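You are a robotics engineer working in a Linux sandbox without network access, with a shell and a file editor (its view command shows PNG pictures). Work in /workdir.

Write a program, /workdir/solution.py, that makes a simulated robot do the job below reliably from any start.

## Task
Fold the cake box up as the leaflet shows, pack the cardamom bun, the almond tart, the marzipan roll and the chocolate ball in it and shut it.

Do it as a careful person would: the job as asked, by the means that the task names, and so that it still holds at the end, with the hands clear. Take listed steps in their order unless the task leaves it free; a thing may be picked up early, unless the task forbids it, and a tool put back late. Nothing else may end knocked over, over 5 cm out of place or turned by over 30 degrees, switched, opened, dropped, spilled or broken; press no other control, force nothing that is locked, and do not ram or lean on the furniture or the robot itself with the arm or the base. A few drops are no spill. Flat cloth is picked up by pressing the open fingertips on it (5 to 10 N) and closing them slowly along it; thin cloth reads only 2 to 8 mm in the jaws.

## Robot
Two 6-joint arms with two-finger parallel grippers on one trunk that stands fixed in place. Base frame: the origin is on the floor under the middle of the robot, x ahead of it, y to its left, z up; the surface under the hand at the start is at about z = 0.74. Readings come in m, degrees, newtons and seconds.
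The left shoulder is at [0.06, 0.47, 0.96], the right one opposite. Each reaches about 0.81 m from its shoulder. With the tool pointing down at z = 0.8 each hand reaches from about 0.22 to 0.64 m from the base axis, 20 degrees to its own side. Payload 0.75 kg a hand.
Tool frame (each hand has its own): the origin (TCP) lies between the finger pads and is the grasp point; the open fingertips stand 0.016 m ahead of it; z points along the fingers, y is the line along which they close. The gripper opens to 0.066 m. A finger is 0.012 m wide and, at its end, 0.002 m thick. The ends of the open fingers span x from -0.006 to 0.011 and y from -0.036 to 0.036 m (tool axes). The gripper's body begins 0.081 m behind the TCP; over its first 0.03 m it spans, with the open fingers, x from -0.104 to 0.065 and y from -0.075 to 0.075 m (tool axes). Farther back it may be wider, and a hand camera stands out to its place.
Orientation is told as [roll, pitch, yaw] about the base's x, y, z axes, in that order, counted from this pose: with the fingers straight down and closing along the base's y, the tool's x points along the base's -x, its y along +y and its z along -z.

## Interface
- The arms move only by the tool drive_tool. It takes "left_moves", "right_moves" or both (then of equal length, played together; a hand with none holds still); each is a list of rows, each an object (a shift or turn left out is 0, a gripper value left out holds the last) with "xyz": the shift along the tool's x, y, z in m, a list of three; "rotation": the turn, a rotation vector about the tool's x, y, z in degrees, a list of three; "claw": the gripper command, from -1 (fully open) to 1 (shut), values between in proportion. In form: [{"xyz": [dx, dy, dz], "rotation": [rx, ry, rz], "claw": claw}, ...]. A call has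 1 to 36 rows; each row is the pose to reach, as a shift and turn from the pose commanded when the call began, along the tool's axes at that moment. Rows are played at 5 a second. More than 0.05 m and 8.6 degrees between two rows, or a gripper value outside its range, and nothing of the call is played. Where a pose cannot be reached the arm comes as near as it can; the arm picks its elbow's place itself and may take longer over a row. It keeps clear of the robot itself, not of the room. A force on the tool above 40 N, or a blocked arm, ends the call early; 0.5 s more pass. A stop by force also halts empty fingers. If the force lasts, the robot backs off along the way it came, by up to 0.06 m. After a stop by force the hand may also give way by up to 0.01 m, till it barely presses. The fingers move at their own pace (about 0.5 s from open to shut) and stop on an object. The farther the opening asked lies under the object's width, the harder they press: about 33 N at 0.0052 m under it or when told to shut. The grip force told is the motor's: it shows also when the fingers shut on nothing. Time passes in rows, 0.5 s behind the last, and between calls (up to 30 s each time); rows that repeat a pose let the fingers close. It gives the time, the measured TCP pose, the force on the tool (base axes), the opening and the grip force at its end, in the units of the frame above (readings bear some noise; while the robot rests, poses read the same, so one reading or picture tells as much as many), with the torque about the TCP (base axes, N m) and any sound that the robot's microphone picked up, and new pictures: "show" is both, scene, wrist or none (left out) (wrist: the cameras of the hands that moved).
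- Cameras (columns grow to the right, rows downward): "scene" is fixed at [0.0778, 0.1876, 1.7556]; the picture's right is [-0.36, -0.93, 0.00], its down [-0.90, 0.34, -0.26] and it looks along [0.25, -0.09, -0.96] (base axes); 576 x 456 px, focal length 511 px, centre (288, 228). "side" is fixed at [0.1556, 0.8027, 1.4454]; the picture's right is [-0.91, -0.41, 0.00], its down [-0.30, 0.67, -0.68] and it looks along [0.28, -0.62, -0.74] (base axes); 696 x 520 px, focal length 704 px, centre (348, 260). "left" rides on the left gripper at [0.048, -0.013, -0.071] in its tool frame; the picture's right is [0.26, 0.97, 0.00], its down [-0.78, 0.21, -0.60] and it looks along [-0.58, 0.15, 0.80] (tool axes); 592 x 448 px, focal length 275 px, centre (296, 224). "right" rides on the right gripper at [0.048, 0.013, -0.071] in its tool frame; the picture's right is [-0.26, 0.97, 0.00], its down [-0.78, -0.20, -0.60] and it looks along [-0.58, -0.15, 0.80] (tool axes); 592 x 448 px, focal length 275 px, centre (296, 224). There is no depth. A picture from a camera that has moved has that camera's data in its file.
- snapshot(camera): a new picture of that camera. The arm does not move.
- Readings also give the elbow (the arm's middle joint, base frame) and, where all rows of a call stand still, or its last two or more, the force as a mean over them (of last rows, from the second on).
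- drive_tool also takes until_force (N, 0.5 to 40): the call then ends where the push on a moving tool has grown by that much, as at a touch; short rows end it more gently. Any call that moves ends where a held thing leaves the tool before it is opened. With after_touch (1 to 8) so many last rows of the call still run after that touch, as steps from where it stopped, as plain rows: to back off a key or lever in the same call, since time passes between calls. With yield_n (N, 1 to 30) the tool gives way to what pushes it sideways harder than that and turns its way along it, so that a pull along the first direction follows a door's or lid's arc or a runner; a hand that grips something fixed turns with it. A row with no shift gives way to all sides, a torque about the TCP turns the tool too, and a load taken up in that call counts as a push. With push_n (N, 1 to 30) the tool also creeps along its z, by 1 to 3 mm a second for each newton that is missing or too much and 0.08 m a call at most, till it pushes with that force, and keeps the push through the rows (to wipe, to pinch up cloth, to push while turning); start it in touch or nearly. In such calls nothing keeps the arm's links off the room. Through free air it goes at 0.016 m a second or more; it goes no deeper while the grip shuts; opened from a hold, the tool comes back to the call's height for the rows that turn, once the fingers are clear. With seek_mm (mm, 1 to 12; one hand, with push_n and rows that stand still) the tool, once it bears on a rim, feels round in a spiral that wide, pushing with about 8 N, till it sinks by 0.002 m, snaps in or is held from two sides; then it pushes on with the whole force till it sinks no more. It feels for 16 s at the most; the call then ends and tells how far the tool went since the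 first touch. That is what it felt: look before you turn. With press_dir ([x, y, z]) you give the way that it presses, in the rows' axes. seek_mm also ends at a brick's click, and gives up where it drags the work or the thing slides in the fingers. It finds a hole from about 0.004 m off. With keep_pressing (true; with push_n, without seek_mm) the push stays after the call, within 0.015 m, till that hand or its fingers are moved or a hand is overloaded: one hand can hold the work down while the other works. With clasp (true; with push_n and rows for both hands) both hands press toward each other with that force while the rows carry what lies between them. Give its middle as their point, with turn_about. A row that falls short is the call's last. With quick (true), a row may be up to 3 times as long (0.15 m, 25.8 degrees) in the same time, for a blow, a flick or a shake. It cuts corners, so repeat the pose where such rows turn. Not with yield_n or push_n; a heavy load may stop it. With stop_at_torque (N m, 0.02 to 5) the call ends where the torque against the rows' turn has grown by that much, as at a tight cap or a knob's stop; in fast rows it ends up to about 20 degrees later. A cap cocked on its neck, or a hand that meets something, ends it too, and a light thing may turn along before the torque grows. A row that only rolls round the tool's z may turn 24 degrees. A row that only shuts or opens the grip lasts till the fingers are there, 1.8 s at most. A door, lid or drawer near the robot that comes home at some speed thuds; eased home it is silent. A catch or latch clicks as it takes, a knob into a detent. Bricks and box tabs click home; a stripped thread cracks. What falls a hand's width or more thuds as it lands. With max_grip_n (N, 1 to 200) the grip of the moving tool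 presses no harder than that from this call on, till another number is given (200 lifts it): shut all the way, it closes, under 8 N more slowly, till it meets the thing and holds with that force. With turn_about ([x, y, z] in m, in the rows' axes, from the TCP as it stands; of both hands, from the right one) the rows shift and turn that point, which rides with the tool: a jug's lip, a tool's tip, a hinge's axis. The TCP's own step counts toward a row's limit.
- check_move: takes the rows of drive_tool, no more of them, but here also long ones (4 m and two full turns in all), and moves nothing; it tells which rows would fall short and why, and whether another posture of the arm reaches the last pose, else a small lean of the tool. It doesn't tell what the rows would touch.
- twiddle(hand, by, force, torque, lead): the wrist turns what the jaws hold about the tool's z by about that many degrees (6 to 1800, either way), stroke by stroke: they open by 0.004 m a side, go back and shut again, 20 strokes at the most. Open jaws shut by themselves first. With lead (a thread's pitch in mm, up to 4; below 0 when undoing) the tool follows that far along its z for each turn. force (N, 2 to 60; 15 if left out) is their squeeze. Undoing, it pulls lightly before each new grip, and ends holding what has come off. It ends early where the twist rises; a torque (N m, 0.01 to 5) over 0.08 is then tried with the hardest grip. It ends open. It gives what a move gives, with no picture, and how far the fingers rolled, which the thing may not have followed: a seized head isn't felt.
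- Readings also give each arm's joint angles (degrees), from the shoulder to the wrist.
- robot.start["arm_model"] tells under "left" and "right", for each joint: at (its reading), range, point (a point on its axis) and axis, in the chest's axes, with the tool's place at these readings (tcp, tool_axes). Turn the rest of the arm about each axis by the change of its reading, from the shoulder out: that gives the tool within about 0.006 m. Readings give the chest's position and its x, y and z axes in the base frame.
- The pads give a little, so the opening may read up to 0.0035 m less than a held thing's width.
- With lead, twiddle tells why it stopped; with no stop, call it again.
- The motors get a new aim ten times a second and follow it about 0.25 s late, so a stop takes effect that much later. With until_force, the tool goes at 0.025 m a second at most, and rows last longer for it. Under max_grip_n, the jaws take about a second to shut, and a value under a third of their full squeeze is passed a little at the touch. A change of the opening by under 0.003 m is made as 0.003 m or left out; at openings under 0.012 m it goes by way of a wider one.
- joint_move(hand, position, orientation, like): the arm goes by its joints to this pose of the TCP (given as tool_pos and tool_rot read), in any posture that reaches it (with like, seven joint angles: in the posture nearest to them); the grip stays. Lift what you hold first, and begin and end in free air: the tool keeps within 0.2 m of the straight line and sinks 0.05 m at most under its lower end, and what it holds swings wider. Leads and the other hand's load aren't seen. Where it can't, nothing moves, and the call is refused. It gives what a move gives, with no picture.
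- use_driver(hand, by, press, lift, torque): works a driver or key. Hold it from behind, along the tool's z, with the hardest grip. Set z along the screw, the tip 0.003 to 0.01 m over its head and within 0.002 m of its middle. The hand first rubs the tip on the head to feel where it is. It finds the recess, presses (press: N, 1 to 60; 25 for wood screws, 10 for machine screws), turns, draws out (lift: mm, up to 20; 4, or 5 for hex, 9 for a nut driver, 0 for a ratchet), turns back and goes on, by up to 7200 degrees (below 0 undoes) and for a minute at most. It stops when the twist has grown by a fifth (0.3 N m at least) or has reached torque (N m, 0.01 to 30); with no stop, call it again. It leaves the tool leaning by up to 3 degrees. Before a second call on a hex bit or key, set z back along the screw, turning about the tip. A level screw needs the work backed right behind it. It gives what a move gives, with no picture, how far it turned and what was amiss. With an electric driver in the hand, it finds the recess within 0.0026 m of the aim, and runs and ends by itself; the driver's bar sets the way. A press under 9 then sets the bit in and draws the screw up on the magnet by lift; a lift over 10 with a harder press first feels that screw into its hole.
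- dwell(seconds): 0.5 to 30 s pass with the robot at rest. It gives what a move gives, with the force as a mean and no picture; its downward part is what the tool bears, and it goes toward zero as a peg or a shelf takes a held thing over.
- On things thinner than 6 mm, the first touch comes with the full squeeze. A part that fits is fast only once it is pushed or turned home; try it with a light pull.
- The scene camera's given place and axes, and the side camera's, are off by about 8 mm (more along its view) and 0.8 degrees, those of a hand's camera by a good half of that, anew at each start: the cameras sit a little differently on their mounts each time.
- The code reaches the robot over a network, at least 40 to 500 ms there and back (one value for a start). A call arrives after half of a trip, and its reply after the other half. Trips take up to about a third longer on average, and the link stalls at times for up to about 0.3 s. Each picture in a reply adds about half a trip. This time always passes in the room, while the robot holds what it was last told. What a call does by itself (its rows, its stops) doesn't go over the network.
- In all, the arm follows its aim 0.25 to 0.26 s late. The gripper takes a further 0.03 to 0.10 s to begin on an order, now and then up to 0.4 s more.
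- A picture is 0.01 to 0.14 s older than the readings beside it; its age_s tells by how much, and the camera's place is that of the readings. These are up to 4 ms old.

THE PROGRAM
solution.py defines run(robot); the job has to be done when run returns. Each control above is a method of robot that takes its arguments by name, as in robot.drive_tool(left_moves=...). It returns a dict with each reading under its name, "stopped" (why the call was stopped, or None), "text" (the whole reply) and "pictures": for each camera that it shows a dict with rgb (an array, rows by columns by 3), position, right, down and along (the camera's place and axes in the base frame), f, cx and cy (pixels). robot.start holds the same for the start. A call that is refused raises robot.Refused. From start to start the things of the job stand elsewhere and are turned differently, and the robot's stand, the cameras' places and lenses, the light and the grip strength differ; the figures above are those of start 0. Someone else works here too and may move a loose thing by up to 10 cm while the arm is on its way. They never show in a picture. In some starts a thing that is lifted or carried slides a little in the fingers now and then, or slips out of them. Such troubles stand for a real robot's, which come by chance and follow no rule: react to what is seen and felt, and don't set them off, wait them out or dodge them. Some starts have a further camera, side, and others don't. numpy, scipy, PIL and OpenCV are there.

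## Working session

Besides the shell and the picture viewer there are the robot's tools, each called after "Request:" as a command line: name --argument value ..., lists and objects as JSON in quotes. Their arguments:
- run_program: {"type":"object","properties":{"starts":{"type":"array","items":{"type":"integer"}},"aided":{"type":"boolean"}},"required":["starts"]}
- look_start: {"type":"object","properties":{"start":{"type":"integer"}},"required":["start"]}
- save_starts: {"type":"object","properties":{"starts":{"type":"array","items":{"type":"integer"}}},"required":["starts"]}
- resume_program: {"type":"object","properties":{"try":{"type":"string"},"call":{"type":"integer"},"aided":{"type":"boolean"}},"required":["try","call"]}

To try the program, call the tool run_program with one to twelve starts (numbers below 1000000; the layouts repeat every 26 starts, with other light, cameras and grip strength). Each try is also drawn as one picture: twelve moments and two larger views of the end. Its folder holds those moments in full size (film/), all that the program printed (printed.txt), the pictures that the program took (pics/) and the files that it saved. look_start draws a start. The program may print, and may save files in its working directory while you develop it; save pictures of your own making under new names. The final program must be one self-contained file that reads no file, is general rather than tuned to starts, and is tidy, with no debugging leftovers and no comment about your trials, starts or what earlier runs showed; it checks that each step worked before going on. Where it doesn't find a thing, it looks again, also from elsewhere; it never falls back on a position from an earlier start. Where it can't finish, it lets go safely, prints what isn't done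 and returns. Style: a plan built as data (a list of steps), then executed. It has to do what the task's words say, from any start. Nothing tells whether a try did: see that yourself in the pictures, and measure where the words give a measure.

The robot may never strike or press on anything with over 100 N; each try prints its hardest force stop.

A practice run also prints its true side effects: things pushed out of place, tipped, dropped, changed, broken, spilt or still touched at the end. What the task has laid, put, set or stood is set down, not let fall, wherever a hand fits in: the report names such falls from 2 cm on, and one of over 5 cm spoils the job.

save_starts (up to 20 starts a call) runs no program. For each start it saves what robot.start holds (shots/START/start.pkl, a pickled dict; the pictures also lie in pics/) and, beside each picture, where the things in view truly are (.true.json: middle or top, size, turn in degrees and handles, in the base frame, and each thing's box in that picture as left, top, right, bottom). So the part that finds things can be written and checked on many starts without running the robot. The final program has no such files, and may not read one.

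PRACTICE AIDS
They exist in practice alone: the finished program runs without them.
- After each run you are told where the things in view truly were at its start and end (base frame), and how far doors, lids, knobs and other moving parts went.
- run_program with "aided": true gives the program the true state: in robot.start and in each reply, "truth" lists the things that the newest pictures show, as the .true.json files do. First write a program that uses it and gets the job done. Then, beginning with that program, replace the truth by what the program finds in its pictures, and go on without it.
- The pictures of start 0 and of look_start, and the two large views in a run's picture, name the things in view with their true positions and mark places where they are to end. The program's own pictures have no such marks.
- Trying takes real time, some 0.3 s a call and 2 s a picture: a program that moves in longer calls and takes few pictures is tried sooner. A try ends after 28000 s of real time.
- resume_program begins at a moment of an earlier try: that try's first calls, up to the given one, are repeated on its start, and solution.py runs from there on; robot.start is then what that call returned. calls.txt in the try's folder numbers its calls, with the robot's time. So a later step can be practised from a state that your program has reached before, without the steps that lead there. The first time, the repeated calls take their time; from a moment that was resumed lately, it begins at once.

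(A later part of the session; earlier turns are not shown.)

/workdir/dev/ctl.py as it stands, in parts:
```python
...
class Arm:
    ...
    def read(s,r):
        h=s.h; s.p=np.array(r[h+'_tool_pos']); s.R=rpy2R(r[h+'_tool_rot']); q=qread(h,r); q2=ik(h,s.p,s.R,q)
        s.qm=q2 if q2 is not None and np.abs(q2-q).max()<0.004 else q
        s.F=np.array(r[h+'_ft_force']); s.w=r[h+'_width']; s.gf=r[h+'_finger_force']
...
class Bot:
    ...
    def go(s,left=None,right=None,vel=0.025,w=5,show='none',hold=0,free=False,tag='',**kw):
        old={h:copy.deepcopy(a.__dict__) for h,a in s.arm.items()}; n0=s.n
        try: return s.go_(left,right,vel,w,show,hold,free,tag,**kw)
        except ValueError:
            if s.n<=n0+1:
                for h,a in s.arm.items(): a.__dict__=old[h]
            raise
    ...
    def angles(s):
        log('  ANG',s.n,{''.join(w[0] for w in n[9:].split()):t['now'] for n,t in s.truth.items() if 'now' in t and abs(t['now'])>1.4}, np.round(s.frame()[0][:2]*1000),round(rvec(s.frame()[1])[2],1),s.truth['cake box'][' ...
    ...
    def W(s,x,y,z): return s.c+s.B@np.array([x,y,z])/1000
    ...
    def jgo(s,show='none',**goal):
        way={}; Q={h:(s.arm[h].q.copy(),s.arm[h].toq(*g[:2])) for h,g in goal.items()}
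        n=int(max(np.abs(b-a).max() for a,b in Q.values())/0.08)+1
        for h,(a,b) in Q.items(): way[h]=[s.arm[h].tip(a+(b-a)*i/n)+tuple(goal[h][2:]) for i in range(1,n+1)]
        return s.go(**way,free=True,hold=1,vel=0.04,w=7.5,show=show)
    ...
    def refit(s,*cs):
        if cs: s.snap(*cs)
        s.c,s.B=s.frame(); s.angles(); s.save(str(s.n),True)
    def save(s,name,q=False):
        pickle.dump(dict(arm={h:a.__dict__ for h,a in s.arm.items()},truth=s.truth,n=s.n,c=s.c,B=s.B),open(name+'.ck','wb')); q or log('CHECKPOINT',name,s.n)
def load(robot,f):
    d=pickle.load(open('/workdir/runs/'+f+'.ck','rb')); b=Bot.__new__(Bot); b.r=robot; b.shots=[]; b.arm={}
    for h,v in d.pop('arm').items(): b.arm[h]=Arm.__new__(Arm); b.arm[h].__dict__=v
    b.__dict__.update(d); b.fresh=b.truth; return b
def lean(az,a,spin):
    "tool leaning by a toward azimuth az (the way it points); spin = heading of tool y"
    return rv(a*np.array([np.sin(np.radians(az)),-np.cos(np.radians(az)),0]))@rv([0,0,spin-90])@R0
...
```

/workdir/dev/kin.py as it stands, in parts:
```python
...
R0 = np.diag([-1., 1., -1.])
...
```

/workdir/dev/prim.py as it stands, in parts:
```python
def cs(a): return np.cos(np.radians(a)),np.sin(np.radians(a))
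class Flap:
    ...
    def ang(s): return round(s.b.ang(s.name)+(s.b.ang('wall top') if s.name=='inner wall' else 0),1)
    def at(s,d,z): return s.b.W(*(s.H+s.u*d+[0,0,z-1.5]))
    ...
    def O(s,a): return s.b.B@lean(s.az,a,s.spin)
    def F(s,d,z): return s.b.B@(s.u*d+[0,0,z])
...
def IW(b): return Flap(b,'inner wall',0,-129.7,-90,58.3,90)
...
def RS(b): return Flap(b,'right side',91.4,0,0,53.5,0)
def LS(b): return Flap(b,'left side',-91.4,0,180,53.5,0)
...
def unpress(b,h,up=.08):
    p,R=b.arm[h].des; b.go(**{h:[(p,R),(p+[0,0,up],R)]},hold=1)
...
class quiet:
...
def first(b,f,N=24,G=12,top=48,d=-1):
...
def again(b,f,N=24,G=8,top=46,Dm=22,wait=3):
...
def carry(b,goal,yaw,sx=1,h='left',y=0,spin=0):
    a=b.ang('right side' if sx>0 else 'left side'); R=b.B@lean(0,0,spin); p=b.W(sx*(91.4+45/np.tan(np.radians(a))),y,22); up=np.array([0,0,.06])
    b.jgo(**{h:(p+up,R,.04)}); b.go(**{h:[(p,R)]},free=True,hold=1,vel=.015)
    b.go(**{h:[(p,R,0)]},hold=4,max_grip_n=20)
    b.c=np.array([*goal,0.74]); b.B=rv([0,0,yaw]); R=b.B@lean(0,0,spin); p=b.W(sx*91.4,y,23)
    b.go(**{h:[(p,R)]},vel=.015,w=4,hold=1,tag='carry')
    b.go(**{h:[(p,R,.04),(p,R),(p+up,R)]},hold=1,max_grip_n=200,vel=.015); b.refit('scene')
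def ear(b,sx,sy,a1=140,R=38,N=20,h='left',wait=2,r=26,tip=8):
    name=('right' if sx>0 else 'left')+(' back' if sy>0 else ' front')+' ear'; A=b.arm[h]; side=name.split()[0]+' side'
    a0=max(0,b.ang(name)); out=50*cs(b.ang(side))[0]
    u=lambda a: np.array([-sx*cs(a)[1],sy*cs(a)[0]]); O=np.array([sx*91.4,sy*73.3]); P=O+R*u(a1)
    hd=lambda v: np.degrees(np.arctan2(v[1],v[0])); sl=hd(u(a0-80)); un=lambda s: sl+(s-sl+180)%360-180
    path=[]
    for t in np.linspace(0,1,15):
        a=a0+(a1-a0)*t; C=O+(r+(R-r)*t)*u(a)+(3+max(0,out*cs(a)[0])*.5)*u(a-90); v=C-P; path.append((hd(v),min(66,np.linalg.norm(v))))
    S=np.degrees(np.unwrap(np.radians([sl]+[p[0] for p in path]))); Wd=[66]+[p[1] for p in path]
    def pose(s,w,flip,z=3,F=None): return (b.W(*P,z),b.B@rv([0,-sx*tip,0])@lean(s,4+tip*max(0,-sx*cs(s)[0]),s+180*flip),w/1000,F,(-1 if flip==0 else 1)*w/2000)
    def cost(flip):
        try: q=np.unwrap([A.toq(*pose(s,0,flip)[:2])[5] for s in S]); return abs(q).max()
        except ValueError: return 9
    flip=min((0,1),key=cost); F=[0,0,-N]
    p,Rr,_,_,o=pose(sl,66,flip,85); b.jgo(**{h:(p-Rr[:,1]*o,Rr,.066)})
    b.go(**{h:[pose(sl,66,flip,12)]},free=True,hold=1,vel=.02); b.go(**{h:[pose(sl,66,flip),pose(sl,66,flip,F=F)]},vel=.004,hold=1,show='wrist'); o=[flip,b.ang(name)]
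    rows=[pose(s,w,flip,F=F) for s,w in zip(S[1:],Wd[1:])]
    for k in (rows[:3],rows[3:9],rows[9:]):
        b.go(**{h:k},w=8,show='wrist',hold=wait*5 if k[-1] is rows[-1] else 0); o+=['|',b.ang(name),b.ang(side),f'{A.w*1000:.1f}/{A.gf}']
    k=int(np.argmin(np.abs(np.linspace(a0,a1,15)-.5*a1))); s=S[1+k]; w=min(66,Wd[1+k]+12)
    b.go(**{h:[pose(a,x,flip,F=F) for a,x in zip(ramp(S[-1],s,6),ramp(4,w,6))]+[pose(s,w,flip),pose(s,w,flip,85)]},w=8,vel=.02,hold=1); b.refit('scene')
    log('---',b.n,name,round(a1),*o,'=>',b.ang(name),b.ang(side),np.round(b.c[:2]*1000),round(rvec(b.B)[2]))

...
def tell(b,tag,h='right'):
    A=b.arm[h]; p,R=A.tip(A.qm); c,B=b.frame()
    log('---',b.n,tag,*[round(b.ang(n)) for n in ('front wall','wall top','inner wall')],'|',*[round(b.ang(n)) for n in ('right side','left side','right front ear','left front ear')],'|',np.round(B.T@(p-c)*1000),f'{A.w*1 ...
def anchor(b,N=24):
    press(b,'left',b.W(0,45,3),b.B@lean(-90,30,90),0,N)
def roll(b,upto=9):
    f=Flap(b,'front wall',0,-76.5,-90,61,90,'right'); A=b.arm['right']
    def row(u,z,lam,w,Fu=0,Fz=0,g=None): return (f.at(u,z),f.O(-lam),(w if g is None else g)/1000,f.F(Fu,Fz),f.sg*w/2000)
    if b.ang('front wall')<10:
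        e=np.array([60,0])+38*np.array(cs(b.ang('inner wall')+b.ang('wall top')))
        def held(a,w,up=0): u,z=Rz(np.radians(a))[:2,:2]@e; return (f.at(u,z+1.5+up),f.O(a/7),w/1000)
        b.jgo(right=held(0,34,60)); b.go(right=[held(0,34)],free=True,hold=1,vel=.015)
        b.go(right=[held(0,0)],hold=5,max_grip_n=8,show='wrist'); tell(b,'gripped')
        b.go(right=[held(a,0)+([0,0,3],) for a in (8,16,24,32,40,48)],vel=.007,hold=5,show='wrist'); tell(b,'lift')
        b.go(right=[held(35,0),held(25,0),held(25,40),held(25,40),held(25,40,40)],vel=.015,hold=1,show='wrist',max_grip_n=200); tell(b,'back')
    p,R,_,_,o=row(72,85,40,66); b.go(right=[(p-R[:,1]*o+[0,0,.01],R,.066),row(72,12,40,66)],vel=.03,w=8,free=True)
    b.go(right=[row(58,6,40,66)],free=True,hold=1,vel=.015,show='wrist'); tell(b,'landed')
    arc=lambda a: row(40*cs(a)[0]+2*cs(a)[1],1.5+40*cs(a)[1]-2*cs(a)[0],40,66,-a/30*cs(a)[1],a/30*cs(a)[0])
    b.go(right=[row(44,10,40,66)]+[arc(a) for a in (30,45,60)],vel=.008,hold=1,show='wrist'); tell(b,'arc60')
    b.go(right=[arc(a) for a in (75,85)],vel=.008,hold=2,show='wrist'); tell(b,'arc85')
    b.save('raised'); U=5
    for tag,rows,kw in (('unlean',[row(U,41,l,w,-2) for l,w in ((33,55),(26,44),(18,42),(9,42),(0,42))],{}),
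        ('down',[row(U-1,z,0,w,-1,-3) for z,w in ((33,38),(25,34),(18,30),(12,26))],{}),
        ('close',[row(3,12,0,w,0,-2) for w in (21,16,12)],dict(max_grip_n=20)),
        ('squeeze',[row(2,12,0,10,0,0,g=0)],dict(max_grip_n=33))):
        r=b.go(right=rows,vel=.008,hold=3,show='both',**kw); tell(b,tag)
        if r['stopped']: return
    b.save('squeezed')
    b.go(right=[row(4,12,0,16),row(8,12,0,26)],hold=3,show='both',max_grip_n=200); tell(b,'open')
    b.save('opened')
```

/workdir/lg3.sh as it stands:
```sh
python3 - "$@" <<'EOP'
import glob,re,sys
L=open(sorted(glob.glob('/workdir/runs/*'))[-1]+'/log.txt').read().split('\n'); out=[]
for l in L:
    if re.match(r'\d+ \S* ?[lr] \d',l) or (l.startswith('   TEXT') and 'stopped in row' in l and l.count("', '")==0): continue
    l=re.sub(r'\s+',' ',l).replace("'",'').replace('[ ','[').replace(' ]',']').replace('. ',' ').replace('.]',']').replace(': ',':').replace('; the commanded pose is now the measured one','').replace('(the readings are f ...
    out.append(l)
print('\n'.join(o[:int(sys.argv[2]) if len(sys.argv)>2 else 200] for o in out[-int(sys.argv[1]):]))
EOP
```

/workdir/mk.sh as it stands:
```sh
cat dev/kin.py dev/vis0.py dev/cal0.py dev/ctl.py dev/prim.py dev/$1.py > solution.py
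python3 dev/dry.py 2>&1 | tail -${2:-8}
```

Request:
resume_program --try "045_start19" --call 801 --aided true

```text
start 19: the program ran to its end; ended at 1154 s after 28 calls; force stops 0; side effects: cake box is still touched; cake box inner is still touched; picture: runs/046_start19/film.png
truly, at the start (base frame, m): cake box middle [0.314, 0.13, 0.741], turned -5.0 degrees; cardamom bun middle [0.374, -0.297, 0.757], turned 47.0 degrees; cake box inside top [0.314, 0.132, 0.743], turned -5.0 degrees; almond tart middle [0.364, -0.173, 0.757], turned 131.0 degrees; marzipan roll middle [0.304, -0.236, 0.756], turned 142.0 degrees; chocolate ball middle [0.433, -0.238, 0.759], turned 47.0 degrees; cake box front wall middle [0.305, 0.027, 0.741], turned to -0.0 degrees (shut 90.0, open 0.0); cake box wall top middle [0.303, -0.002, 0.741], turned to -0.0 degrees (shut 90.0, open 0.0); cake box right front ear middle [0.423, 0.018, 0.741], turned to -0.0 degrees (shut 90.0, open 0.0); cake box right side middle [0.432, 0.12, 0.741], turned to -0.0 degrees (shut 90.0, open 0.0); cake box inner wall middle [0.3, -0.032, 0.741], turned to -0.0 degrees (shut 90.0, open 0.0); cake box left front ear middle [0.188, 0.038, 0.741], turned to -0.0 degrees (shut 90.0, open 0.0); cake box back wall middle [0.323, 0.233, 0.741], turned to -0.0 degrees (shut 90.0, open 0.0); cake box left side middle [0.196, 0.14, 0.741], turned to -0.0 degrees (shut 90.0, open 0.0); cake box right back ear middle [0.44, 0.223, 0.741], turned to 0.0 degrees (shut 90.0, open 0.0); cake tray middle [0.367, -0.235, 0.745], turned 47.0 degrees
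truly, at the end (base frame, m): cake box middle [0.336, 0.111, 0.741], turned -8.0 degrees; cardamom bun middle [0.374, -0.297, 0.757], turned 47.0 degrees; cake box inside top [0.337, 0.113, 0.743], turned -8.0 degrees; almond tart middle [0.364, -0.173, 0.757], turned 131.0 degrees; marzipan roll middle [0.304, -0.236, 0.756], turned 142.0 degrees; chocolate ball middle [0.433, -0.238, 0.759], turned 47.0 degrees; cake box inner wall middle [0.328, 0.052, 0.778], turned to 124.3 degrees (shut 90.0, open 0.0); cake box wall top middle [0.326, 0.037, 0.798], turned to 23.8 degrees (shut 90.0, open 0.0); cake box front wall middle [0.326, 0.035, 0.768], turned to 90.1 degrees (shut 90.0, open 0.0); cake box back wall middle [0.35, 0.214, 0.742], turned to 0.0 degrees (shut 90.0, open 0.0); cake box right front ear middle [0.39, 0.03, 0.77], turned to 89.6 degrees (shut 90.0, open 0.0); cake box right back ear middle [0.412, 0.182, 0.77], turned to 75.3 degrees (shut 90.0, open 0.0); cake box left front ear middle [0.263, 0.047, 0.77], turned to 89.6 degrees (shut 90.0, open 0.0); cake box left back ear middle [0.281, 0.207, 0.77], turned to 61.4 degrees (shut 90.0, open 0.0); cake box right side middle [0.429, 0.099, 0.768], turned to 85.9 degrees (shut 90.0, open 0.0); cake box left side middle [0.244, 0.124, 0.768], turned to 85.9 degrees (shut 90.0, open 0.0)
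truly, parts that move: cake box front wall turns from 90 (shut) to 0 (open) degrees: -0 at the start, -0 to 90.9 on the way, 90.1 at the end; cake box wall top turns from 90 (shut) to 0 (open) degrees: -0 at the start, -0 to 23.8 on the way, 23.8 at the end; cake box right front ear turns from 90 (shut) to 0 (open) degrees: -0 at the start, -8.7 to 138.9 on the way, 89.6 at the end; cake box right side turns from 90 (shut) to 0 (open) degrees: -0 at the start, -0 to 138.8 on the way, 85.9 at the end; cake box inner wall turns from 90 (shut) to 0 (open) degrees: -0 at the start, -0 to 124.3 on the way, 124.3 at the end; cake box left front ear turns from 90 (shut) to 0 (open) degrees: -0 at the start, -13.3 to 141.1 on the way, 89.6 at the end; cake box back wall turns from 90 (shut) to 0 (open) degrees: -0 at the start, -2 to 0.1 on the way, 0 at the end; cake box left side turns from 90 (shut) to 0 (open) degrees: -0 at the start, -0 to 141.1 on the way, 85.9 at the end
```

```bash
cd /workdir; ./lg3.sh 40
```

```text
--- 807 gripped 0 1 82 | 83 84 76 79 | [-0 -144 34] 10.2/0 [-1 -2 2] box [336 109] -8 
--- 809 lift 48 1 71 | 80 82 78 80 | [-0 -98 75] 6.9/10 [-7 -21 2] box [336 109] -8 
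--- 811 back 22 1 77 | 80 82 77 79 | [-1 -124 100] 39.6/0 [-1 -3 -8] box [336 110] -8 
--- 815 landed 22 1 77 | 80 82 77 79 | [1 -113 26] 65.5/0 [-4 -10 6] box [336 110] -8 
--- 817 arc60 54 1 77 | 78 81 79 81 | [-1 -76 55] 66.0/1 [-1 -7 -7] box [336 110] -8 
--- 819 arc85 82 1 77 | 77 80 87 88 | [-2 -59 63] 65.8/1 [-4 -17 5] box [336 111] -8 
CHECKPOINT raised 819
--- 821 unlean 91 6 94 | 79 80 92 93 | [-3 -60 55] 40.0/0 [-8 -28 13] box [336 111] -8 
--- 823 down 90 6 110 | 81 82 90 90 | [-2 -60 45] 34.9/25 [3 11 34] box [336 111] -8 
--- 825 close 90 10 116 | 83 83 90 90 | [-2 -63 42] 30.0/15 [5 24 14] box [336 111] -8 
--- 827 squeeze 90 14 121 | 84 84 90 90 | [-2 -66 41] 23.2/26 [0 12 16] box [336 111] -8 
CHECKPOINT squeezed 827
--- 829 open 90 21 124 | 86 86 90 90 | [-2 -66 31] 26.8/2 [-5 -11 12] box [336 111] -8 
CHECKPOINT opened 829
```

```bash
cd /workdir; python3 - <<'E'
s=open('dev/prim.py').read()
i=s.index("    for tag,rows,kw in (('unlean'"); j=s.index("    b.save('squeezed')")
s=s[:i]+'''    for tag,rows,kw in (('unlean',[row(U,41,l,w,-2,z) for l,w,z in ((33,55,0),(26,46,-1),(18,44,-3),(9,42,-5),(0,40,-6))],{}),
        ('down1',[row(U-1,z,0,w,0,-8) for z,w in ((33,39),(25,37))],{}),
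        ('down2',[row(U-1,z,0,w,0,-10) for z,w in ((18,34),(12,30))],{}),
        ('close1',[row(3,10,0,w,0,-6) for w in (26,22)],dict(max_grip_n=15)),
        ('close2',[row(3,9,0,w,0,-6) for w in (18,14)],dict(max_grip_n=20)),
        ('squeeze',[row(2,8,0,10,0,-6,g=0)],dict(max_grip_n=200)),
        ('pull',[row(2,8,0,10,0,-18,g=0)],{})):
        r=b.go(right=rows,vel=.008,hold=4,show='wrist',**kw); tell(b,tag)
        if r['stopped']: return
'''+s[j:]
s=s.replace("b.go(right=[row(4,12,0,16),row(8,12,0,26)],hold=3,show='both',max_grip_n=200)","b.go(right=[row(4,12,0,16),row(8,12,0,26),row(12,14,0,40)],hold=3,show='wrist',max_grip_n=200)")
open('dev/prim.py','w').write(s)
E
./mk.sh e32
```

```text
dry ok 42 s
```

Request:
resume_program --try "045_start19" --call 801 --aided true

```text
start 19: the program ran to its end; ended at 1155 s after 28 calls; force stops 0; side effects: cake box is still touched; cake box front is still touched; cake box inner is still touched; picture: runs/047_start19/film.png
truly, at the start (base frame, m): cake box middle [0.314, 0.13, 0.741], turned -5.0 degrees; cardamom bun middle [0.374, -0.297, 0.757], turned 47.0 degrees; cake box inside top [0.314, 0.132, 0.743], turned -5.0 degrees; almond tart middle [0.364, -0.173, 0.757], turned 131.0 degrees; marzipan roll middle [0.304, -0.236, 0.756], turned 142.0 degrees; chocolate ball middle [0.433, -0.238, 0.759], turned 47.0 degrees; cake box front wall middle [0.305, 0.027, 0.741], turned to -0.0 degrees (shut 90.0, open 0.0); cake box wall top middle [0.303, -0.002, 0.741], turned to -0.0 degrees (shut 90.0, open 0.0); cake box right front ear middle [0.423, 0.018, 0.741], turned to -0.0 degrees (shut 90.0, open 0.0); cake box right side middle [0.432, 0.12, 0.741], turned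 to -0.0 degrees (shut 90.0, open 0.0); cake box inner wall middle [0.3, -0.032, 0.741], turned to -0.0 degrees (shut 90.0, open 0.0); cake box left front ear middle [0.188, 0.038, 0.741], turned to -0.0 degrees (shut 90.0, open 0.0); cake box back wall middle [0.323, 0.233, 0.741], turned to -0.0 degrees (shut 90.0, open 0.0); cake box left side middle [0.196, 0.14, 0.741], turned to -0.0 degrees (shut 90.0, open 0.0); cake box right back ear middle [0.44, 0.223, 0.741], turned to 0.0 degrees (shut 90.0, open 0.0); cake tray middle [0.367, -0.235, 0.745], turned 47.0 degrees
truly, at the end (base frame, m): cake box middle [0.336, 0.111, 0.741], turned -8.0 degrees; cardamom bun middle [0.374, -0.297, 0.757], turned 47.0 degrees; cake box inside top [0.337, 0.112, 0.743], turned -8.0 degrees; almond tart middle [0.364, -0.173, 0.757], turned 131.0 degrees; marzipan roll middle [0.304, -0.236, 0.756], turned 142.0 degrees; chocolate ball middle [0.433, -0.238, 0.759], turned 47.0 degrees; cake box inner wall middle [0.327, 0.044, 0.773], turned to 121.5 degrees (shut 90.0, open 0.0); cake box front wall middle [0.326, 0.035, 0.768], turned to 90.4 degrees (shut 90.0, open 0.0); cake box wall top middle [0.326, 0.038, 0.797], turned to 49.0 degrees (shut 90.0, open 0.0); cake box back wall middle [0.35, 0.213, 0.742], turned to 0.0 degrees (shut 90.0, open 0.0); cake box right front ear middle [0.389, 0.029, 0.769], turned to 89.9 degrees (shut 90.0, open 0.0); cake box left front ear middle [0.264, 0.047, 0.769], turned to 89.9 degrees (shut 90.0, open 0.0); cake box right back ear middle [0.411, 0.182, 0.769], turned to 75.3 degrees (shut 90.0, open 0.0); cake box left back ear middle [0.282, 0.206, 0.769], turned to 61.4 degrees (shut 90.0, open 0.0); cake box right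 side middle [0.428, 0.098, 0.768], turned to 87.4 degrees (shut 90.0, open 0.0); cake box left side middle [0.245, 0.123, 0.768], turned to 87.4 degrees (shut 90.0, open 0.0)
truly, parts that move: cake box front wall turns from 90 (shut) to 0 (open) degrees: -0 at the start, -0 to 91.4 on the way, 90.4 at the end; cake box wall top turns from 90 (shut) to 0 (open) degrees: -0 at the start, -0 to 49.1 on the way, 49 at the end; cake box right front ear turns from 90 (shut) to 0 (open) degrees: -0 at the start, -0 to 96 on the way, 89.9 at the end; cake box right side turns from 90 (shut) to 0 (open) degrees: -0 at the start, -0 to 87.4 on the way, 87.4 at the end; cake box inner wall turns from 90 (shut) to 0 (open) degrees: -0 at the start, -0 to 121.5 on the way, 121.5 at the end; cake box left front ear turns from 90 (shut) to 0 (open) degrees: -0 at the start, -0 to 96.7 on the way, 89.9 at the end; cake box back wall turns from 90 (shut) to 0 (open) degrees: -0 at the start, -0 to -0 on the way, 0 at the end; cake box left side turns from 90 (shut) to 0 (open) degrees: -0 at the start, -0 to 87.4 on the way, 87.4 at the end
```

```bash
cd /workdir; ./lg3.sh 14
```

```text
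--- 807 gripped 0 1 82 | 83 84 76 79 | [-0 -144 34] 10.2/0 [-1 -2 2] box [336 109] -8 
--- 809 lift 48 1 71 | 80 82 78 80 | [-0 -98 75] 6.9/10 [-7 -21 2] box [336 109] -8 
--- 811 back 22 1 77 | 80 82 77 79 | [-1 -124 99] 39.4/0 [-1 -3 -8] box [336 110] -8 
--- 815 landed 22 1 77 | 80 82 77 79 | [1 -113 26] 65.5/0 [-4 -11 6] box [336 110] -8 
--- 817 arc60 52 1 77 | 79 81 79 81 | [-2 -77 53] 66.0/1 [-1 -6 -7] box [336 110] -8 
--- 819 arc85 82 1 77 | 77 80 87 88 | [-2 -59 63] 65.8/1 [-4 -17 6] box [336 111] -8 
CHECKPOINT raised 819
--- 821 unlean 91 3 94 | 80 80 96 97 | [-2 -57 56] 40.6/3 [-5 -17 15] box [336 111] -8 
--- 823 down1 90 9 114 | 82 82 90 90 | [-2 -60 40] 37.4/0 [-1 3 20] box [336 111] -8 
--- 825 down2 90 22 116 | 84 84 90 90 | [-2 -62 30] 31.9/12 [-4 -5 24] box [336 111] -8 
--- 827 close1 90 36 119 | 86 86 90 90 | [-2 -67 22] 23.7/11 [4 20 5] box [336 111] -8 
STOP stopped in row 6 (right hand):the held thing left the tool
--- 829 close2 90 49 122 | 87 87 90 90 | [-2 -71 18] 14.5/3 [3 6 0] box [336 111] -8 
```

```bash
cd /workdir; sed -i "s|        if r\['stopped'\]: return|        if r['stopped'] and 'held' not in r['stopped']: return|" dev/prim.py; cat > dev/e32.py <<'E'
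def run(robot):
    b=load(robot,'045_start19/801')
    roll(b)
    unpress(b,'right',.09); tell(b,'off'); unpress(b,'left',.09); b.jgo(left=(np.array([0.30,0.42,0.98]),R0),right=(b.W(0,-40,150),b.B@lean(90,25,150),.066),show='both'); b.refit('scene')
E
./mk.sh e32
```

```text
dry ok 50 s
```

Request:
resume_program --try "045_start19" --call 801 --aided true

```text
start 19: the program ran to its end; ended at 1170 s after 41 calls; force stops 1, the hardest at 40 N; side effects: none; picture: runs/048_start19/film.png
truly, at the start (base frame, m): cake box middle [0.314, 0.13, 0.741], turned -5.0 degrees; cardamom bun middle [0.374, -0.297, 0.757], turned 47.0 degrees; cake box inside top [0.314, 0.132, 0.743], turned -5.0 degrees; almond tart middle [0.364, -0.173, 0.757], turned 131.0 degrees; marzipan roll middle [0.304, -0.236, 0.756], turned 142.0 degrees; chocolate ball middle [0.433, -0.238, 0.759], turned 47.0 degrees; cake box front wall middle [0.305, 0.027, 0.741], turned to -0.0 degrees (shut 90.0, open 0.0); cake box wall top middle [0.303, -0.002, 0.741], turned to -0.0 degrees (shut 90.0, open 0.0); cake box right front ear middle [0.423, 0.018, 0.741], turned to -0.0 degrees (shut 90.0, open 0.0); cake box right side middle [0.432, 0.12, 0.741], turned to -0.0 degrees (shut 90.0, open 0.0); cake box inner wall middle [0.3, -0.032, 0.741], turned to -0.0 degrees (shut 90.0, open 0.0); cake box left front ear middle [0.188, 0.038, 0.741], turned to -0.0 degrees (shut 90.0, open 0.0); cake box back wall middle [0.323, 0.233, 0.741], turned to -0.0 degrees (shut 90.0, open 0.0); cake box left side middle [0.196, 0.14, 0.741], turned to -0.0 degrees (shut 90.0, open 0.0); cake box right back ear middle [0.44, 0.223, 0.741], turned to 0.0 degrees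 (shut 90.0, open 0.0); cake tray middle [0.367, -0.235, 0.745], turned 47.0 degrees
truly, at the end (base frame, m): cake box middle [0.341, 0.119, 0.742], turned -8.0 degrees; cardamom bun middle [0.374, -0.297, 0.757], turned 47.0 degrees; cake box inside top [0.341, 0.121, 0.743], turned -8.0 degrees; almond tart middle [0.364, -0.173, 0.757], turned 131.0 degrees; marzipan roll middle [0.304, -0.236, 0.756], turned 142.0 degrees; chocolate ball middle [0.433, -0.238, 0.759], turned 47.0 degrees; cake box inner wall middle [0.328, 0.03, 0.797], turned to 83.4 degrees (shut 90.0, open 0.0); cake box wall top middle [0.325, 0.006, 0.784], turned to 27.2 degrees (shut 90.0, open 0.0); cake box front wall middle [0.328, 0.025, 0.761], turned to 47.2 degrees (shut 90.0, open 0.0); cake box left front ear middle [0.265, 0.051, 0.771], turned to 81.6 degrees (shut 90.0, open 0.0); cake box right front ear middle [0.396, 0.032, 0.772], turned to 80.3 degrees (shut 90.0, open 0.0); cake box left side middle [0.247, 0.132, 0.768], turned to 84.1 degrees (shut 90.0, open 0.0); cake box right side middle [0.435, 0.106, 0.768], turned to 82.6 degrees (shut 90.0, open 0.0); cake box right back ear middle [0.418, 0.19, 0.771], turned to 75.3 degrees (shut 90.0, open 0.0); cake box left back ear middle [0.285, 0.215, 0.771], turned to 61.5 degrees (shut 90.0, open 0.0); cake box back wall middle [0.355, 0.221, 0.742], turned to -0.0 degrees (shut 90.0, open 0.0)
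truly, parts that move: cake box front wall turns from 90 (shut) to 0 (open) degrees: -0 at the start, -0 to 91.6 on the way, 47.2 at the end; cake box wall top turns from 90 (shut) to 0 (open) degrees: -0 at the start, -0 to 59.8 on the way, 27.2 at the end; cake box right front ear turns from 90 (shut) to 0 (open) degrees: -0 at the start, -0 to 97 on the way, 80.3 at the end; cake box right side turns from 90 (shut) to 0 (open) degrees: -0 at the start, -0 to 89.2 on the way, 82.6 at the end; cake box inner wall turns from 90 (shut) to 0 (open) degrees: -0 at the start, -0 to 124.2 on the way, 83.4 at the end; cake box left front ear turns from 90 (shut) to 0 (open) degrees: -0 at the start, -0 to 97.8 on the way, 81.6 at the end; cake box back wall turns from 90 (shut) to 0 (open) degrees: -0 at the start, -1.3 to 8.7 on the way, -0 at the end; cake box left side turns from 90 (shut) to 0 (open) degrees: -0 at the start, -0 to 89.2 on the way, 84.1 at the end
```

```bash
cd /workdir; ./lg3.sh 16
```

```text
CHECKPOINT raised 819
--- 821 unlean 92 3 94 | 80 80 97 98 | [-2 -57 56] 41.1/4 [-5 -18 14] box [336 111] -8 
--- 823 down1 91 3 103 | 81 82 95 96 | [-1 -57 50] 39.9/9 [-1 3 28] box [336 111] -8 
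--- 825 down2 90 20 117 | 84 84 90 90 | [-1 -62 31] 32.3/13 [-0 9 24] box [336 111] -8 
--- 827 close1 90 36 121 | 86 86 90 90 | [-1 -67 21] 23.2/9 [6 26 8] box [336 111] -8 
STOP stopped in row 6 (right hand):the held thing left the tool
--- 829 close2 90 51 121 | 87 87 90 90 | [-1 -72 15] 14.7/2 [4 9 1] box [336 110] -8 
--- 831 squeeze 90 59 121 | 88 88 90 90 | [-1 -74 14] 8.3/23 [5 17 16] box [337 110] -8 
--- 833 pull 90 60 120 | 88 88 90 90 | [-1 -74 14] 8.3/22 [0 6 22] box [337 110] -8 
CHECKPOINT squeezed 833
--- 835 open 86 36 98 | 88 88 89 89 | [-1 -60 10] 40.2/2 [-9 -26 2] box [336 94] -8 
CHECKPOINT opened 835
--- 837 off 83 24 104 | 88 88 89 89 | [-7 -70 56] 43.9/27 [7 20 -25] box [336 94] -8 16
STOP stopped in row 4 (right hand):the force on the tool passed its limit at 40 N 
 ANG 842 {fw:47.2, wt:27.2, rfe:80.3, rs:82.6, iw:83.4, lfe:81.6, ls:84.1, rbe:75.3, lf:90.3, llw:89.2, rlw:75.0, lbe:61.5} [341 119] -8.0 
```

```bash
cd /workdir
ls runs/041_start19/*.ck | tr '\n' ' '; python3 - <<'E'
import pickle
for n in (527,538):
    d=pickle.load(open(f'/workdir/runs/041_start19/{n}.ck','rb')); print(n,d['c'],{k[9:]:t['now'] for k,t in d['truth'].items() if abs(t.get('now',0))>1})
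E
cat >> dev/prim.py <<'E'

def roll2(b,x0=0):
    f=Flap(b,'front wall',x0,-76.5,-90,61,90,'right'); A=b.arm['right']
    def row(u,z,lam,w,Fu=0,Fz=0,g=None): return (f.at(u,z),f.O(-lam),(w if g is None else g)/1000,f.F(Fu,Fz),-f.sg*w/2000)
    e=60+51.6*cs(b.ang('inner wall')+b.ang('wall top'))[0]
    b.jgo(right=row(e+40,90,30,0)[:3]); b.go(right=[row(e+16,30,30,0),row(e+6,5,30,0)],free=True,hold=1,vel=.015)
    arc=lambda a,lam,w: row(95*cs(a)[0],1.5+95*cs(a)[1],lam,w,-2*cs(a)[1],2*cs(a)[0])
    over=lambda a,lam,w: row(-4+40*cs(a)[0],57+40*cs(a)[1],lam,w,-4*cs(a)[1],4*cs(a)[0])
    steps=[('under',[row(e-11,5,30,0)],{}),('arc45',[arc(a,30,0) for a in (10,20,32,45)],{}),('arc90',[arc(a,30,0) for a in (57,69,80,90)],{}),
        ('over135',[over(a,l,w) for a,l,w in ((105,25,10),(120,20,20),(135,15,30))],{}),
        ('over180',[over(a,l,w) for a,l,w in ((150,10,40),(165,5,48),(180,0,50))],{}),
        ('down0',[row(u,z,0,w,0,-6) for u,z,w in ((-42,48,48),(-38,40,43))],{}),
        ('down1',[row(u,z,0,w,0,-8) for u,z,w in ((-35,33,39),(-33,25,37))],{}),
        ('down2',[row(u,z,0,w,0,-10) for u,z,w in ((-30,18,34),(-26,12,30))],{}),
        ('close1',[row(3-w,10,0,w,0,-6) for w in (26,22)],dict(max_grip_n=15)),
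        ('close2',[row(3-w,9,0,w,0,-4) for w in (18,14)],dict(max_grip_n=20)),
        ('squeeze',[row(-8,8,0,10,0,-2,g=0)],dict(max_grip_n=200))]
    for tag,rows,kw in steps:
        r=b.go(right=rows,vel=.01,hold=3,show='wrist',**kw); tell(b,tag)
        if r['stopped'] and 'held' not in r['stopped']: return
    b.save('squeezed')
    b.go(right=[row(-12,10,0,16),row(-16,12,0,24)],hold=3,show='wrist',max_grip_n=200); tell(b,'open')
    b.save('opened')
E
python3 - <<'E'
s=open('/workdir/dev/prim.py').read()
s=s.replace("o+=['|',b.ang(name),b.ang(side),f'{A.w*1000:.1f}/{A.gf}']","o+=['|',round(b.ang(name)),round(b.ang(side)),f'{A.w*1000:.0f}/{A.gf:.0f} F{A.F[2]:.0f}']")
open('/workdir/dev/prim.py','w').write(s)
E
cat > dev/e33.py <<'E'
def run(robot):
    b=load(robot,'041_start19/538')
    def home():
        if np.linalg.norm(b.c[:2]-(.41,.2))>.015: carry(b,(.41,.2),0)
    with quiet():
        for i in range(5):
            if first(b,IW(b)): break
    b.angles()
    for f in (LS(b),RS(b)):
      with quiet(): home(); again(b,f,Dm=24,wait=10,G=10)
    b.angles()
    for sx,sy in ((1,-1),(1,1),(-1,1),(-1,-1)):
      with quiet():
        home(); ear(b,sx,sy,100,28,N=24,tip=0,r=22,wait=1); ear(b,sx,sy,152,42,N=24,tip=6)
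    b.angles()
    with quiet(): home(); carry(b,(.41,.15),0,sx=-1); carry(b,(.335,.105),-8)
    b.angles()
    anchor(b); b.refit('scene')
    roll2(b)
E
./mk.sh e33
```

```text
runs/041_start19/232.ck runs/041_start19/257.ck runs/041_start19/278.ck runs/041_start19/303.ck runs/041_start19/322.ck runs/041_start19/341.ck runs/041_start19/352.ck runs/041_start19/375.ck runs/041_start19/398.ck runs/041_start19/417.ck runs/041_start19/436.ck runs/041_start19/447.ck runs/041_start19/470.ck runs/041_start19/489.ck runs/041_start19/508.ck runs/041_start19/527.ck runs/041_start19/538.ck runs/041_start19/563.ck runs/041_start19/584.ck runs/041_start19/603.ck runs/041_start19/622.ck runs/041_start19/635.ck runs/041_start19/648.ck runs/041_start19/661.ck runs/041_start19/674.ck runs/041_start19/687.ck runs/041_start19/700.ck 527 [0.43265137 0.20461087 0.74      ] {'right side': 75.7, 'left side': 71.6, 'lid flap': 90.7, 'left lid wing': 89.7, 'right lid wing': 75.2}
538 [0.40639049 0.20389661 0.74      ] {'right side': 76.7, 'left side': 71.4, 'lid flap': 90.7, 'left lid wing': 89.7, 'right lid wing': 75.2}
dry ok 310 s
```

Request:
resume_program --try "041_start19" --call 538 --aided true

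```text
start 19: the program ran to its end; ended at 1166 s after 314 calls; force stops 7, the hardest at 46 N; side effects: cake box is still touched; cake box inner is still touched; picture: runs/049_start19/film.png
truly, at the start (base frame, m): cake box middle [0.314, 0.13, 0.741], turned -5.0 degrees; cardamom bun middle [0.374, -0.297, 0.757], turned 47.0 degrees; cake box inside top [0.314, 0.132, 0.743], turned -5.0 degrees; almond tart middle [0.364, -0.173, 0.757], turned 131.0 degrees; marzipan roll middle [0.304, -0.236, 0.756], turned 142.0 degrees; chocolate ball middle [0.433, -0.238, 0.759], turned 47.0 degrees; cake box front wall middle [0.305, 0.027, 0.741], turned to -0.0 degrees (shut 90.0, open 0.0); cake box wall top middle [0.303, -0.002, 0.741], turned to -0.0 degrees (shut 90.0, open 0.0); cake box right front ear middle [0.423, 0.018, 0.741], turned to -0.0 degrees (shut 90.0, open 0.0); cake box right side middle [0.432, 0.12, 0.741], turned to -0.0 degrees (shut 90.0, open 0.0); cake box inner wall middle [0.3, -0.032, 0.741], turned to -0.0 degrees (shut 90.0, open 0.0); cake box left front ear middle [0.188, 0.038, 0.741], turned to -0.0 degrees (shut 90.0, open 0.0); cake box back wall middle [0.323, 0.233, 0.741], turned to -0.0 degrees (shut 90.0, open 0.0); cake box left side middle [0.196, 0.14, 0.741], turned to -0.0 degrees (shut 90.0, open 0.0); cake box right back ear middle [0.44, 0.223, 0.741], turned to 0.0 degrees (shut 90.0, open 0.0); cake tray middle [0.367, -0.235, 0.745], turned 47.0 degrees
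truly, at the end (base frame, m): cake box middle [0.337, 0.11, 0.741], turned -8.0 degrees; cardamom bun middle [0.374, -0.297, 0.757], turned 47.0 degrees; cake box inside top [0.337, 0.112, 0.743], turned -8.0 degrees; almond tart middle [0.364, -0.173, 0.757], turned 131.0 degrees; marzipan roll middle [0.304, -0.236, 0.756], turned 142.0 degrees; chocolate ball middle [0.433, -0.238, 0.759], turned 47.0 degrees; cake box inner wall middle [0.331, 0.065, 0.801], turned to 74.1 degrees (shut 90.0, open 0.0); cake box wall top middle [0.327, 0.038, 0.798], turned to 12.6 degrees (shut 90.0, open 0.0); cake box back wall middle [0.351, 0.212, 0.742], turned to 0.0 degrees (shut 90.0, open 0.0); cake box front wall middle [0.327, 0.036, 0.768], turned to 92.8 degrees (shut 90.0, open 0.0); cake box right back ear middle [0.417, 0.18, 0.773], turned to 76.2 degrees (shut 90.0, open 0.0); cake box left back ear middle [0.281, 0.198, 0.773], turned to 77.7 degrees (shut 90.0, open 0.0); cake box left front ear middle [0.26, 0.055, 0.773], turned to 105.8 degrees (shut 90.0, open 0.0); cake box right front ear middle [0.396, 0.035, 0.773], turned to 103.2 degrees (shut 90.0, open 0.0); cake box right side middle [0.433, 0.097, 0.768], turned to 78.0 degrees (shut 90.0, open 0.0); cake box left side middle [0.242, 0.123, 0.768], turned to 79.8 degrees (shut 90.0, open 0.0)
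truly, parts that move: cake box front wall turns from 90 (shut) to 0 (open) degrees: -0 at the start, -0.3 to 93.6 on the way, 92.8 at the end; cake box wall top turns from 90 (shut) to 0 (open) degrees: -0 at the start, -1.9 to 12.6 on the way, 12.6 at the end; cake box right front ear turns from 90 (shut) to 0 (open) degrees: -0 at the start, -16.1 to 116.2 on the way, 103.2 at the end; cake box right side turns from 90 (shut) to 0 (open) degrees: -0 at the start, -0 to 142 on the way, 78 at the end; cake box inner wall turns from 90 (shut) to 0 (open) degrees: -0 at the start, -0 to 78.6 on the way, 74.1 at the end; cake box left front ear turns from 90 (shut) to 0 (open) degrees: -0 at the start, -21.4 to 142.6 on the way, 105.8 at the end; cake box back wall turns from 90 (shut) to 0 (open) degrees: -0 at the start, -3 to 0.6 on the way, 0 at the end; cake box left side turns from 90 (shut) to 0 (open) degrees: -0 at the start, -0 to 144 on the way, 79.8 at the end
```

```bash
cd /workdir; ./lg3.sh 42 170
```

```text
--- inner wall 57.9/11 z2.7 t-1.8 F13 57.8 57.8 46.6 0 46.6/11 z2.5 t-2.0 F20 | 46.6/10 z4.2 t18.3 F18 21.2 | 0.0/22 z3.3 t42.3 F16 2.3 => 3.6 [409 219]
--- inner wall 60.7/11 z2.5 t-1.9 F12 48.8 0 48.1/12 z2.5 t-1.6 F18 | 48.1/11 z3.4 t18.1 F18 26.8 | 47.5/11 z4.4 t44.1 F25 52.8 => 21.9 [417 231]
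 ANG 584 {rs:76.4, iw:22.1, ls:71.3, lf:90.7, llw:89.7, rlw:75.2} [417 231] -6.6 
--- 24 40.9/1 z2.6 t0.5 F16 71.2 | 24 17.8/8 z2.8 t21.9 F18 134.1 | 19 13.3/8 z3.0 t42.9 F24 139.7 | 12.0/9 z3.3 t42.9 F25 143.9 => 85.5 [419 200]
--- 24 36.4/3 z2.4 t0.6 F22 76.1 | 24 15.4/8 z3.1 t21.9 F15 133.4 | 19 8.3/10 z5.4 t44.1 F21 138.8 | 8.7/11 z4.5 t44.7 F24 142.0 => 84.3 [410 201]
 ANG 637 {rfe:-2.1, rs:84.3, iw:22.0, lfe:-6.7, ls:85.2, rbe:-2.1, lf:90.7, llw:89.5, rlw:75.2, lbe:-6.7} [410 201] -2.2 
STOP stopped in row 8 (left hand):the held thing left the tool
STOP stopped in row 5 (left hand):the force on the tool passed its limit at 40 N 
--- 654 right front ear 100 1 -2.1 | 10 95 37/0 F17 | 52 92 23/0 F15 | 90 91 3/1 F1 => 56.4 86.9 [422 221] -11
--- 669 right front ear 152 1 47.5 | 55 82 50/0 F17 | 85 76 30/0 F16 | 116 73 4/10 F20 => 63.7 72.5 [459 267] -35
--- 695 right back ear 100 0 -1.6 | 19 92 37/0 F12 | 56 92 24/0 F16 | 96 91 3/3 F18 => 51.1 84.9 [413 198] 0
--- 710 right back ear 152 0 51.1 | 70 85 54/0 F16 | 102 80 31/0 F23 | 138 78 4/4 F23 => 77.0 76.6 [420 188] 8
STOP stopped in row 7 (left hand):the held thing left the tool
--- 738 left back ear 100 0 -6.7 | 11 98 37/0 F25 | 13 101 29/14 F25 | 63 92 4/4 F1 => 31.8 85.7 [376 164] -27
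STOP stopped in row 15 (left hand):the held thing left the tool
--- 753 left back ear 152 0 31.8 | 59 91 59/0 F25 | 98 86 36/0 F24 | 141 79 3/23 F2 => 78.2 77.6 [361 157] -32
--- 779 left front ear 100 1 -6.7 | 14 92 40/0 F25 | 51 92 25/0 F25 | 97 91 3/3 F18 => 50.9 86.1 [406 203] -1
STOP stopped in row 11 (left hand):the held thing left the tool
STOP stopped in row 13 (left hand):the force on the tool passed its limit at 40 N 
--- 794 left front ear 152 1 50.9 | 74 87 52/0 F20 | 105 87 31/0 F14 | 142 81 2/28 F2 => 77.8 80.9 [392 220] 4
 ANG 794 {rfe:63.1, rs:84.7, iw:21.8, lfe:77.8, ls:80.9, rbe:76.3, lf:90.4, llw:89.2, rlw:75.1, lbe:77.8} [392 220] 4.3 
 ANG 827 {rfe:63.0, rs:85.0, iw:21.8, lfe:77.7, ls:86.1, rbe:76.2, lf:90.4, llw:89.2, rlw:75.1, lbe:77.7} [336 104] -7.6 
 ANG 834 {rfe:63.0, rs:84.9, iw:21.8, lfe:77.7, ls:86.1, rbe:76.2, lf:90.4, llw:89.2, rlw:75.0, lbe:77.7} [336 107] -8.1 
--- 840 under 0 -1 18 | 85 86 63 78 | [2 -184 0] 0.0/21 [-9 -28 14] box [337 109] -8 
--- 842 arc45 25 9 39 | 80 86 64 78 | [-1 -146 68] 0.0/22 [0 -3 -9] box [337 110] -8 
--- 844 arc90 66 11 44 | 71 80 80 84 | [-4 -78 96] 0.0/22 [-6 -17 1] box [337 110] -8 
--- 846 over135 85 12 52 | 72 80 89 88 | [-9 -58 81] 29.8/1 [-6 -17 4] box [337 110] -8 
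--- 848 over180 93 10 68 | 75 80 102 106 | [-8 -55 69] 49.0/2 [1 12 15] box [337 110] -8 
--- 850 down0 93 9 78 | 77 80 103 105 | [-8 -51 62] 43.9/2 [2 21 23] box [337 110] -8 
STOP stopped in row 3 (right hand):the force on the tool passed its limit at 43 N 
--- 852 down1 94 13 73 | 78 80 107 112 | [-6 -53 61] 37.6/2 [1 15 25] box [337 110] -8 
```

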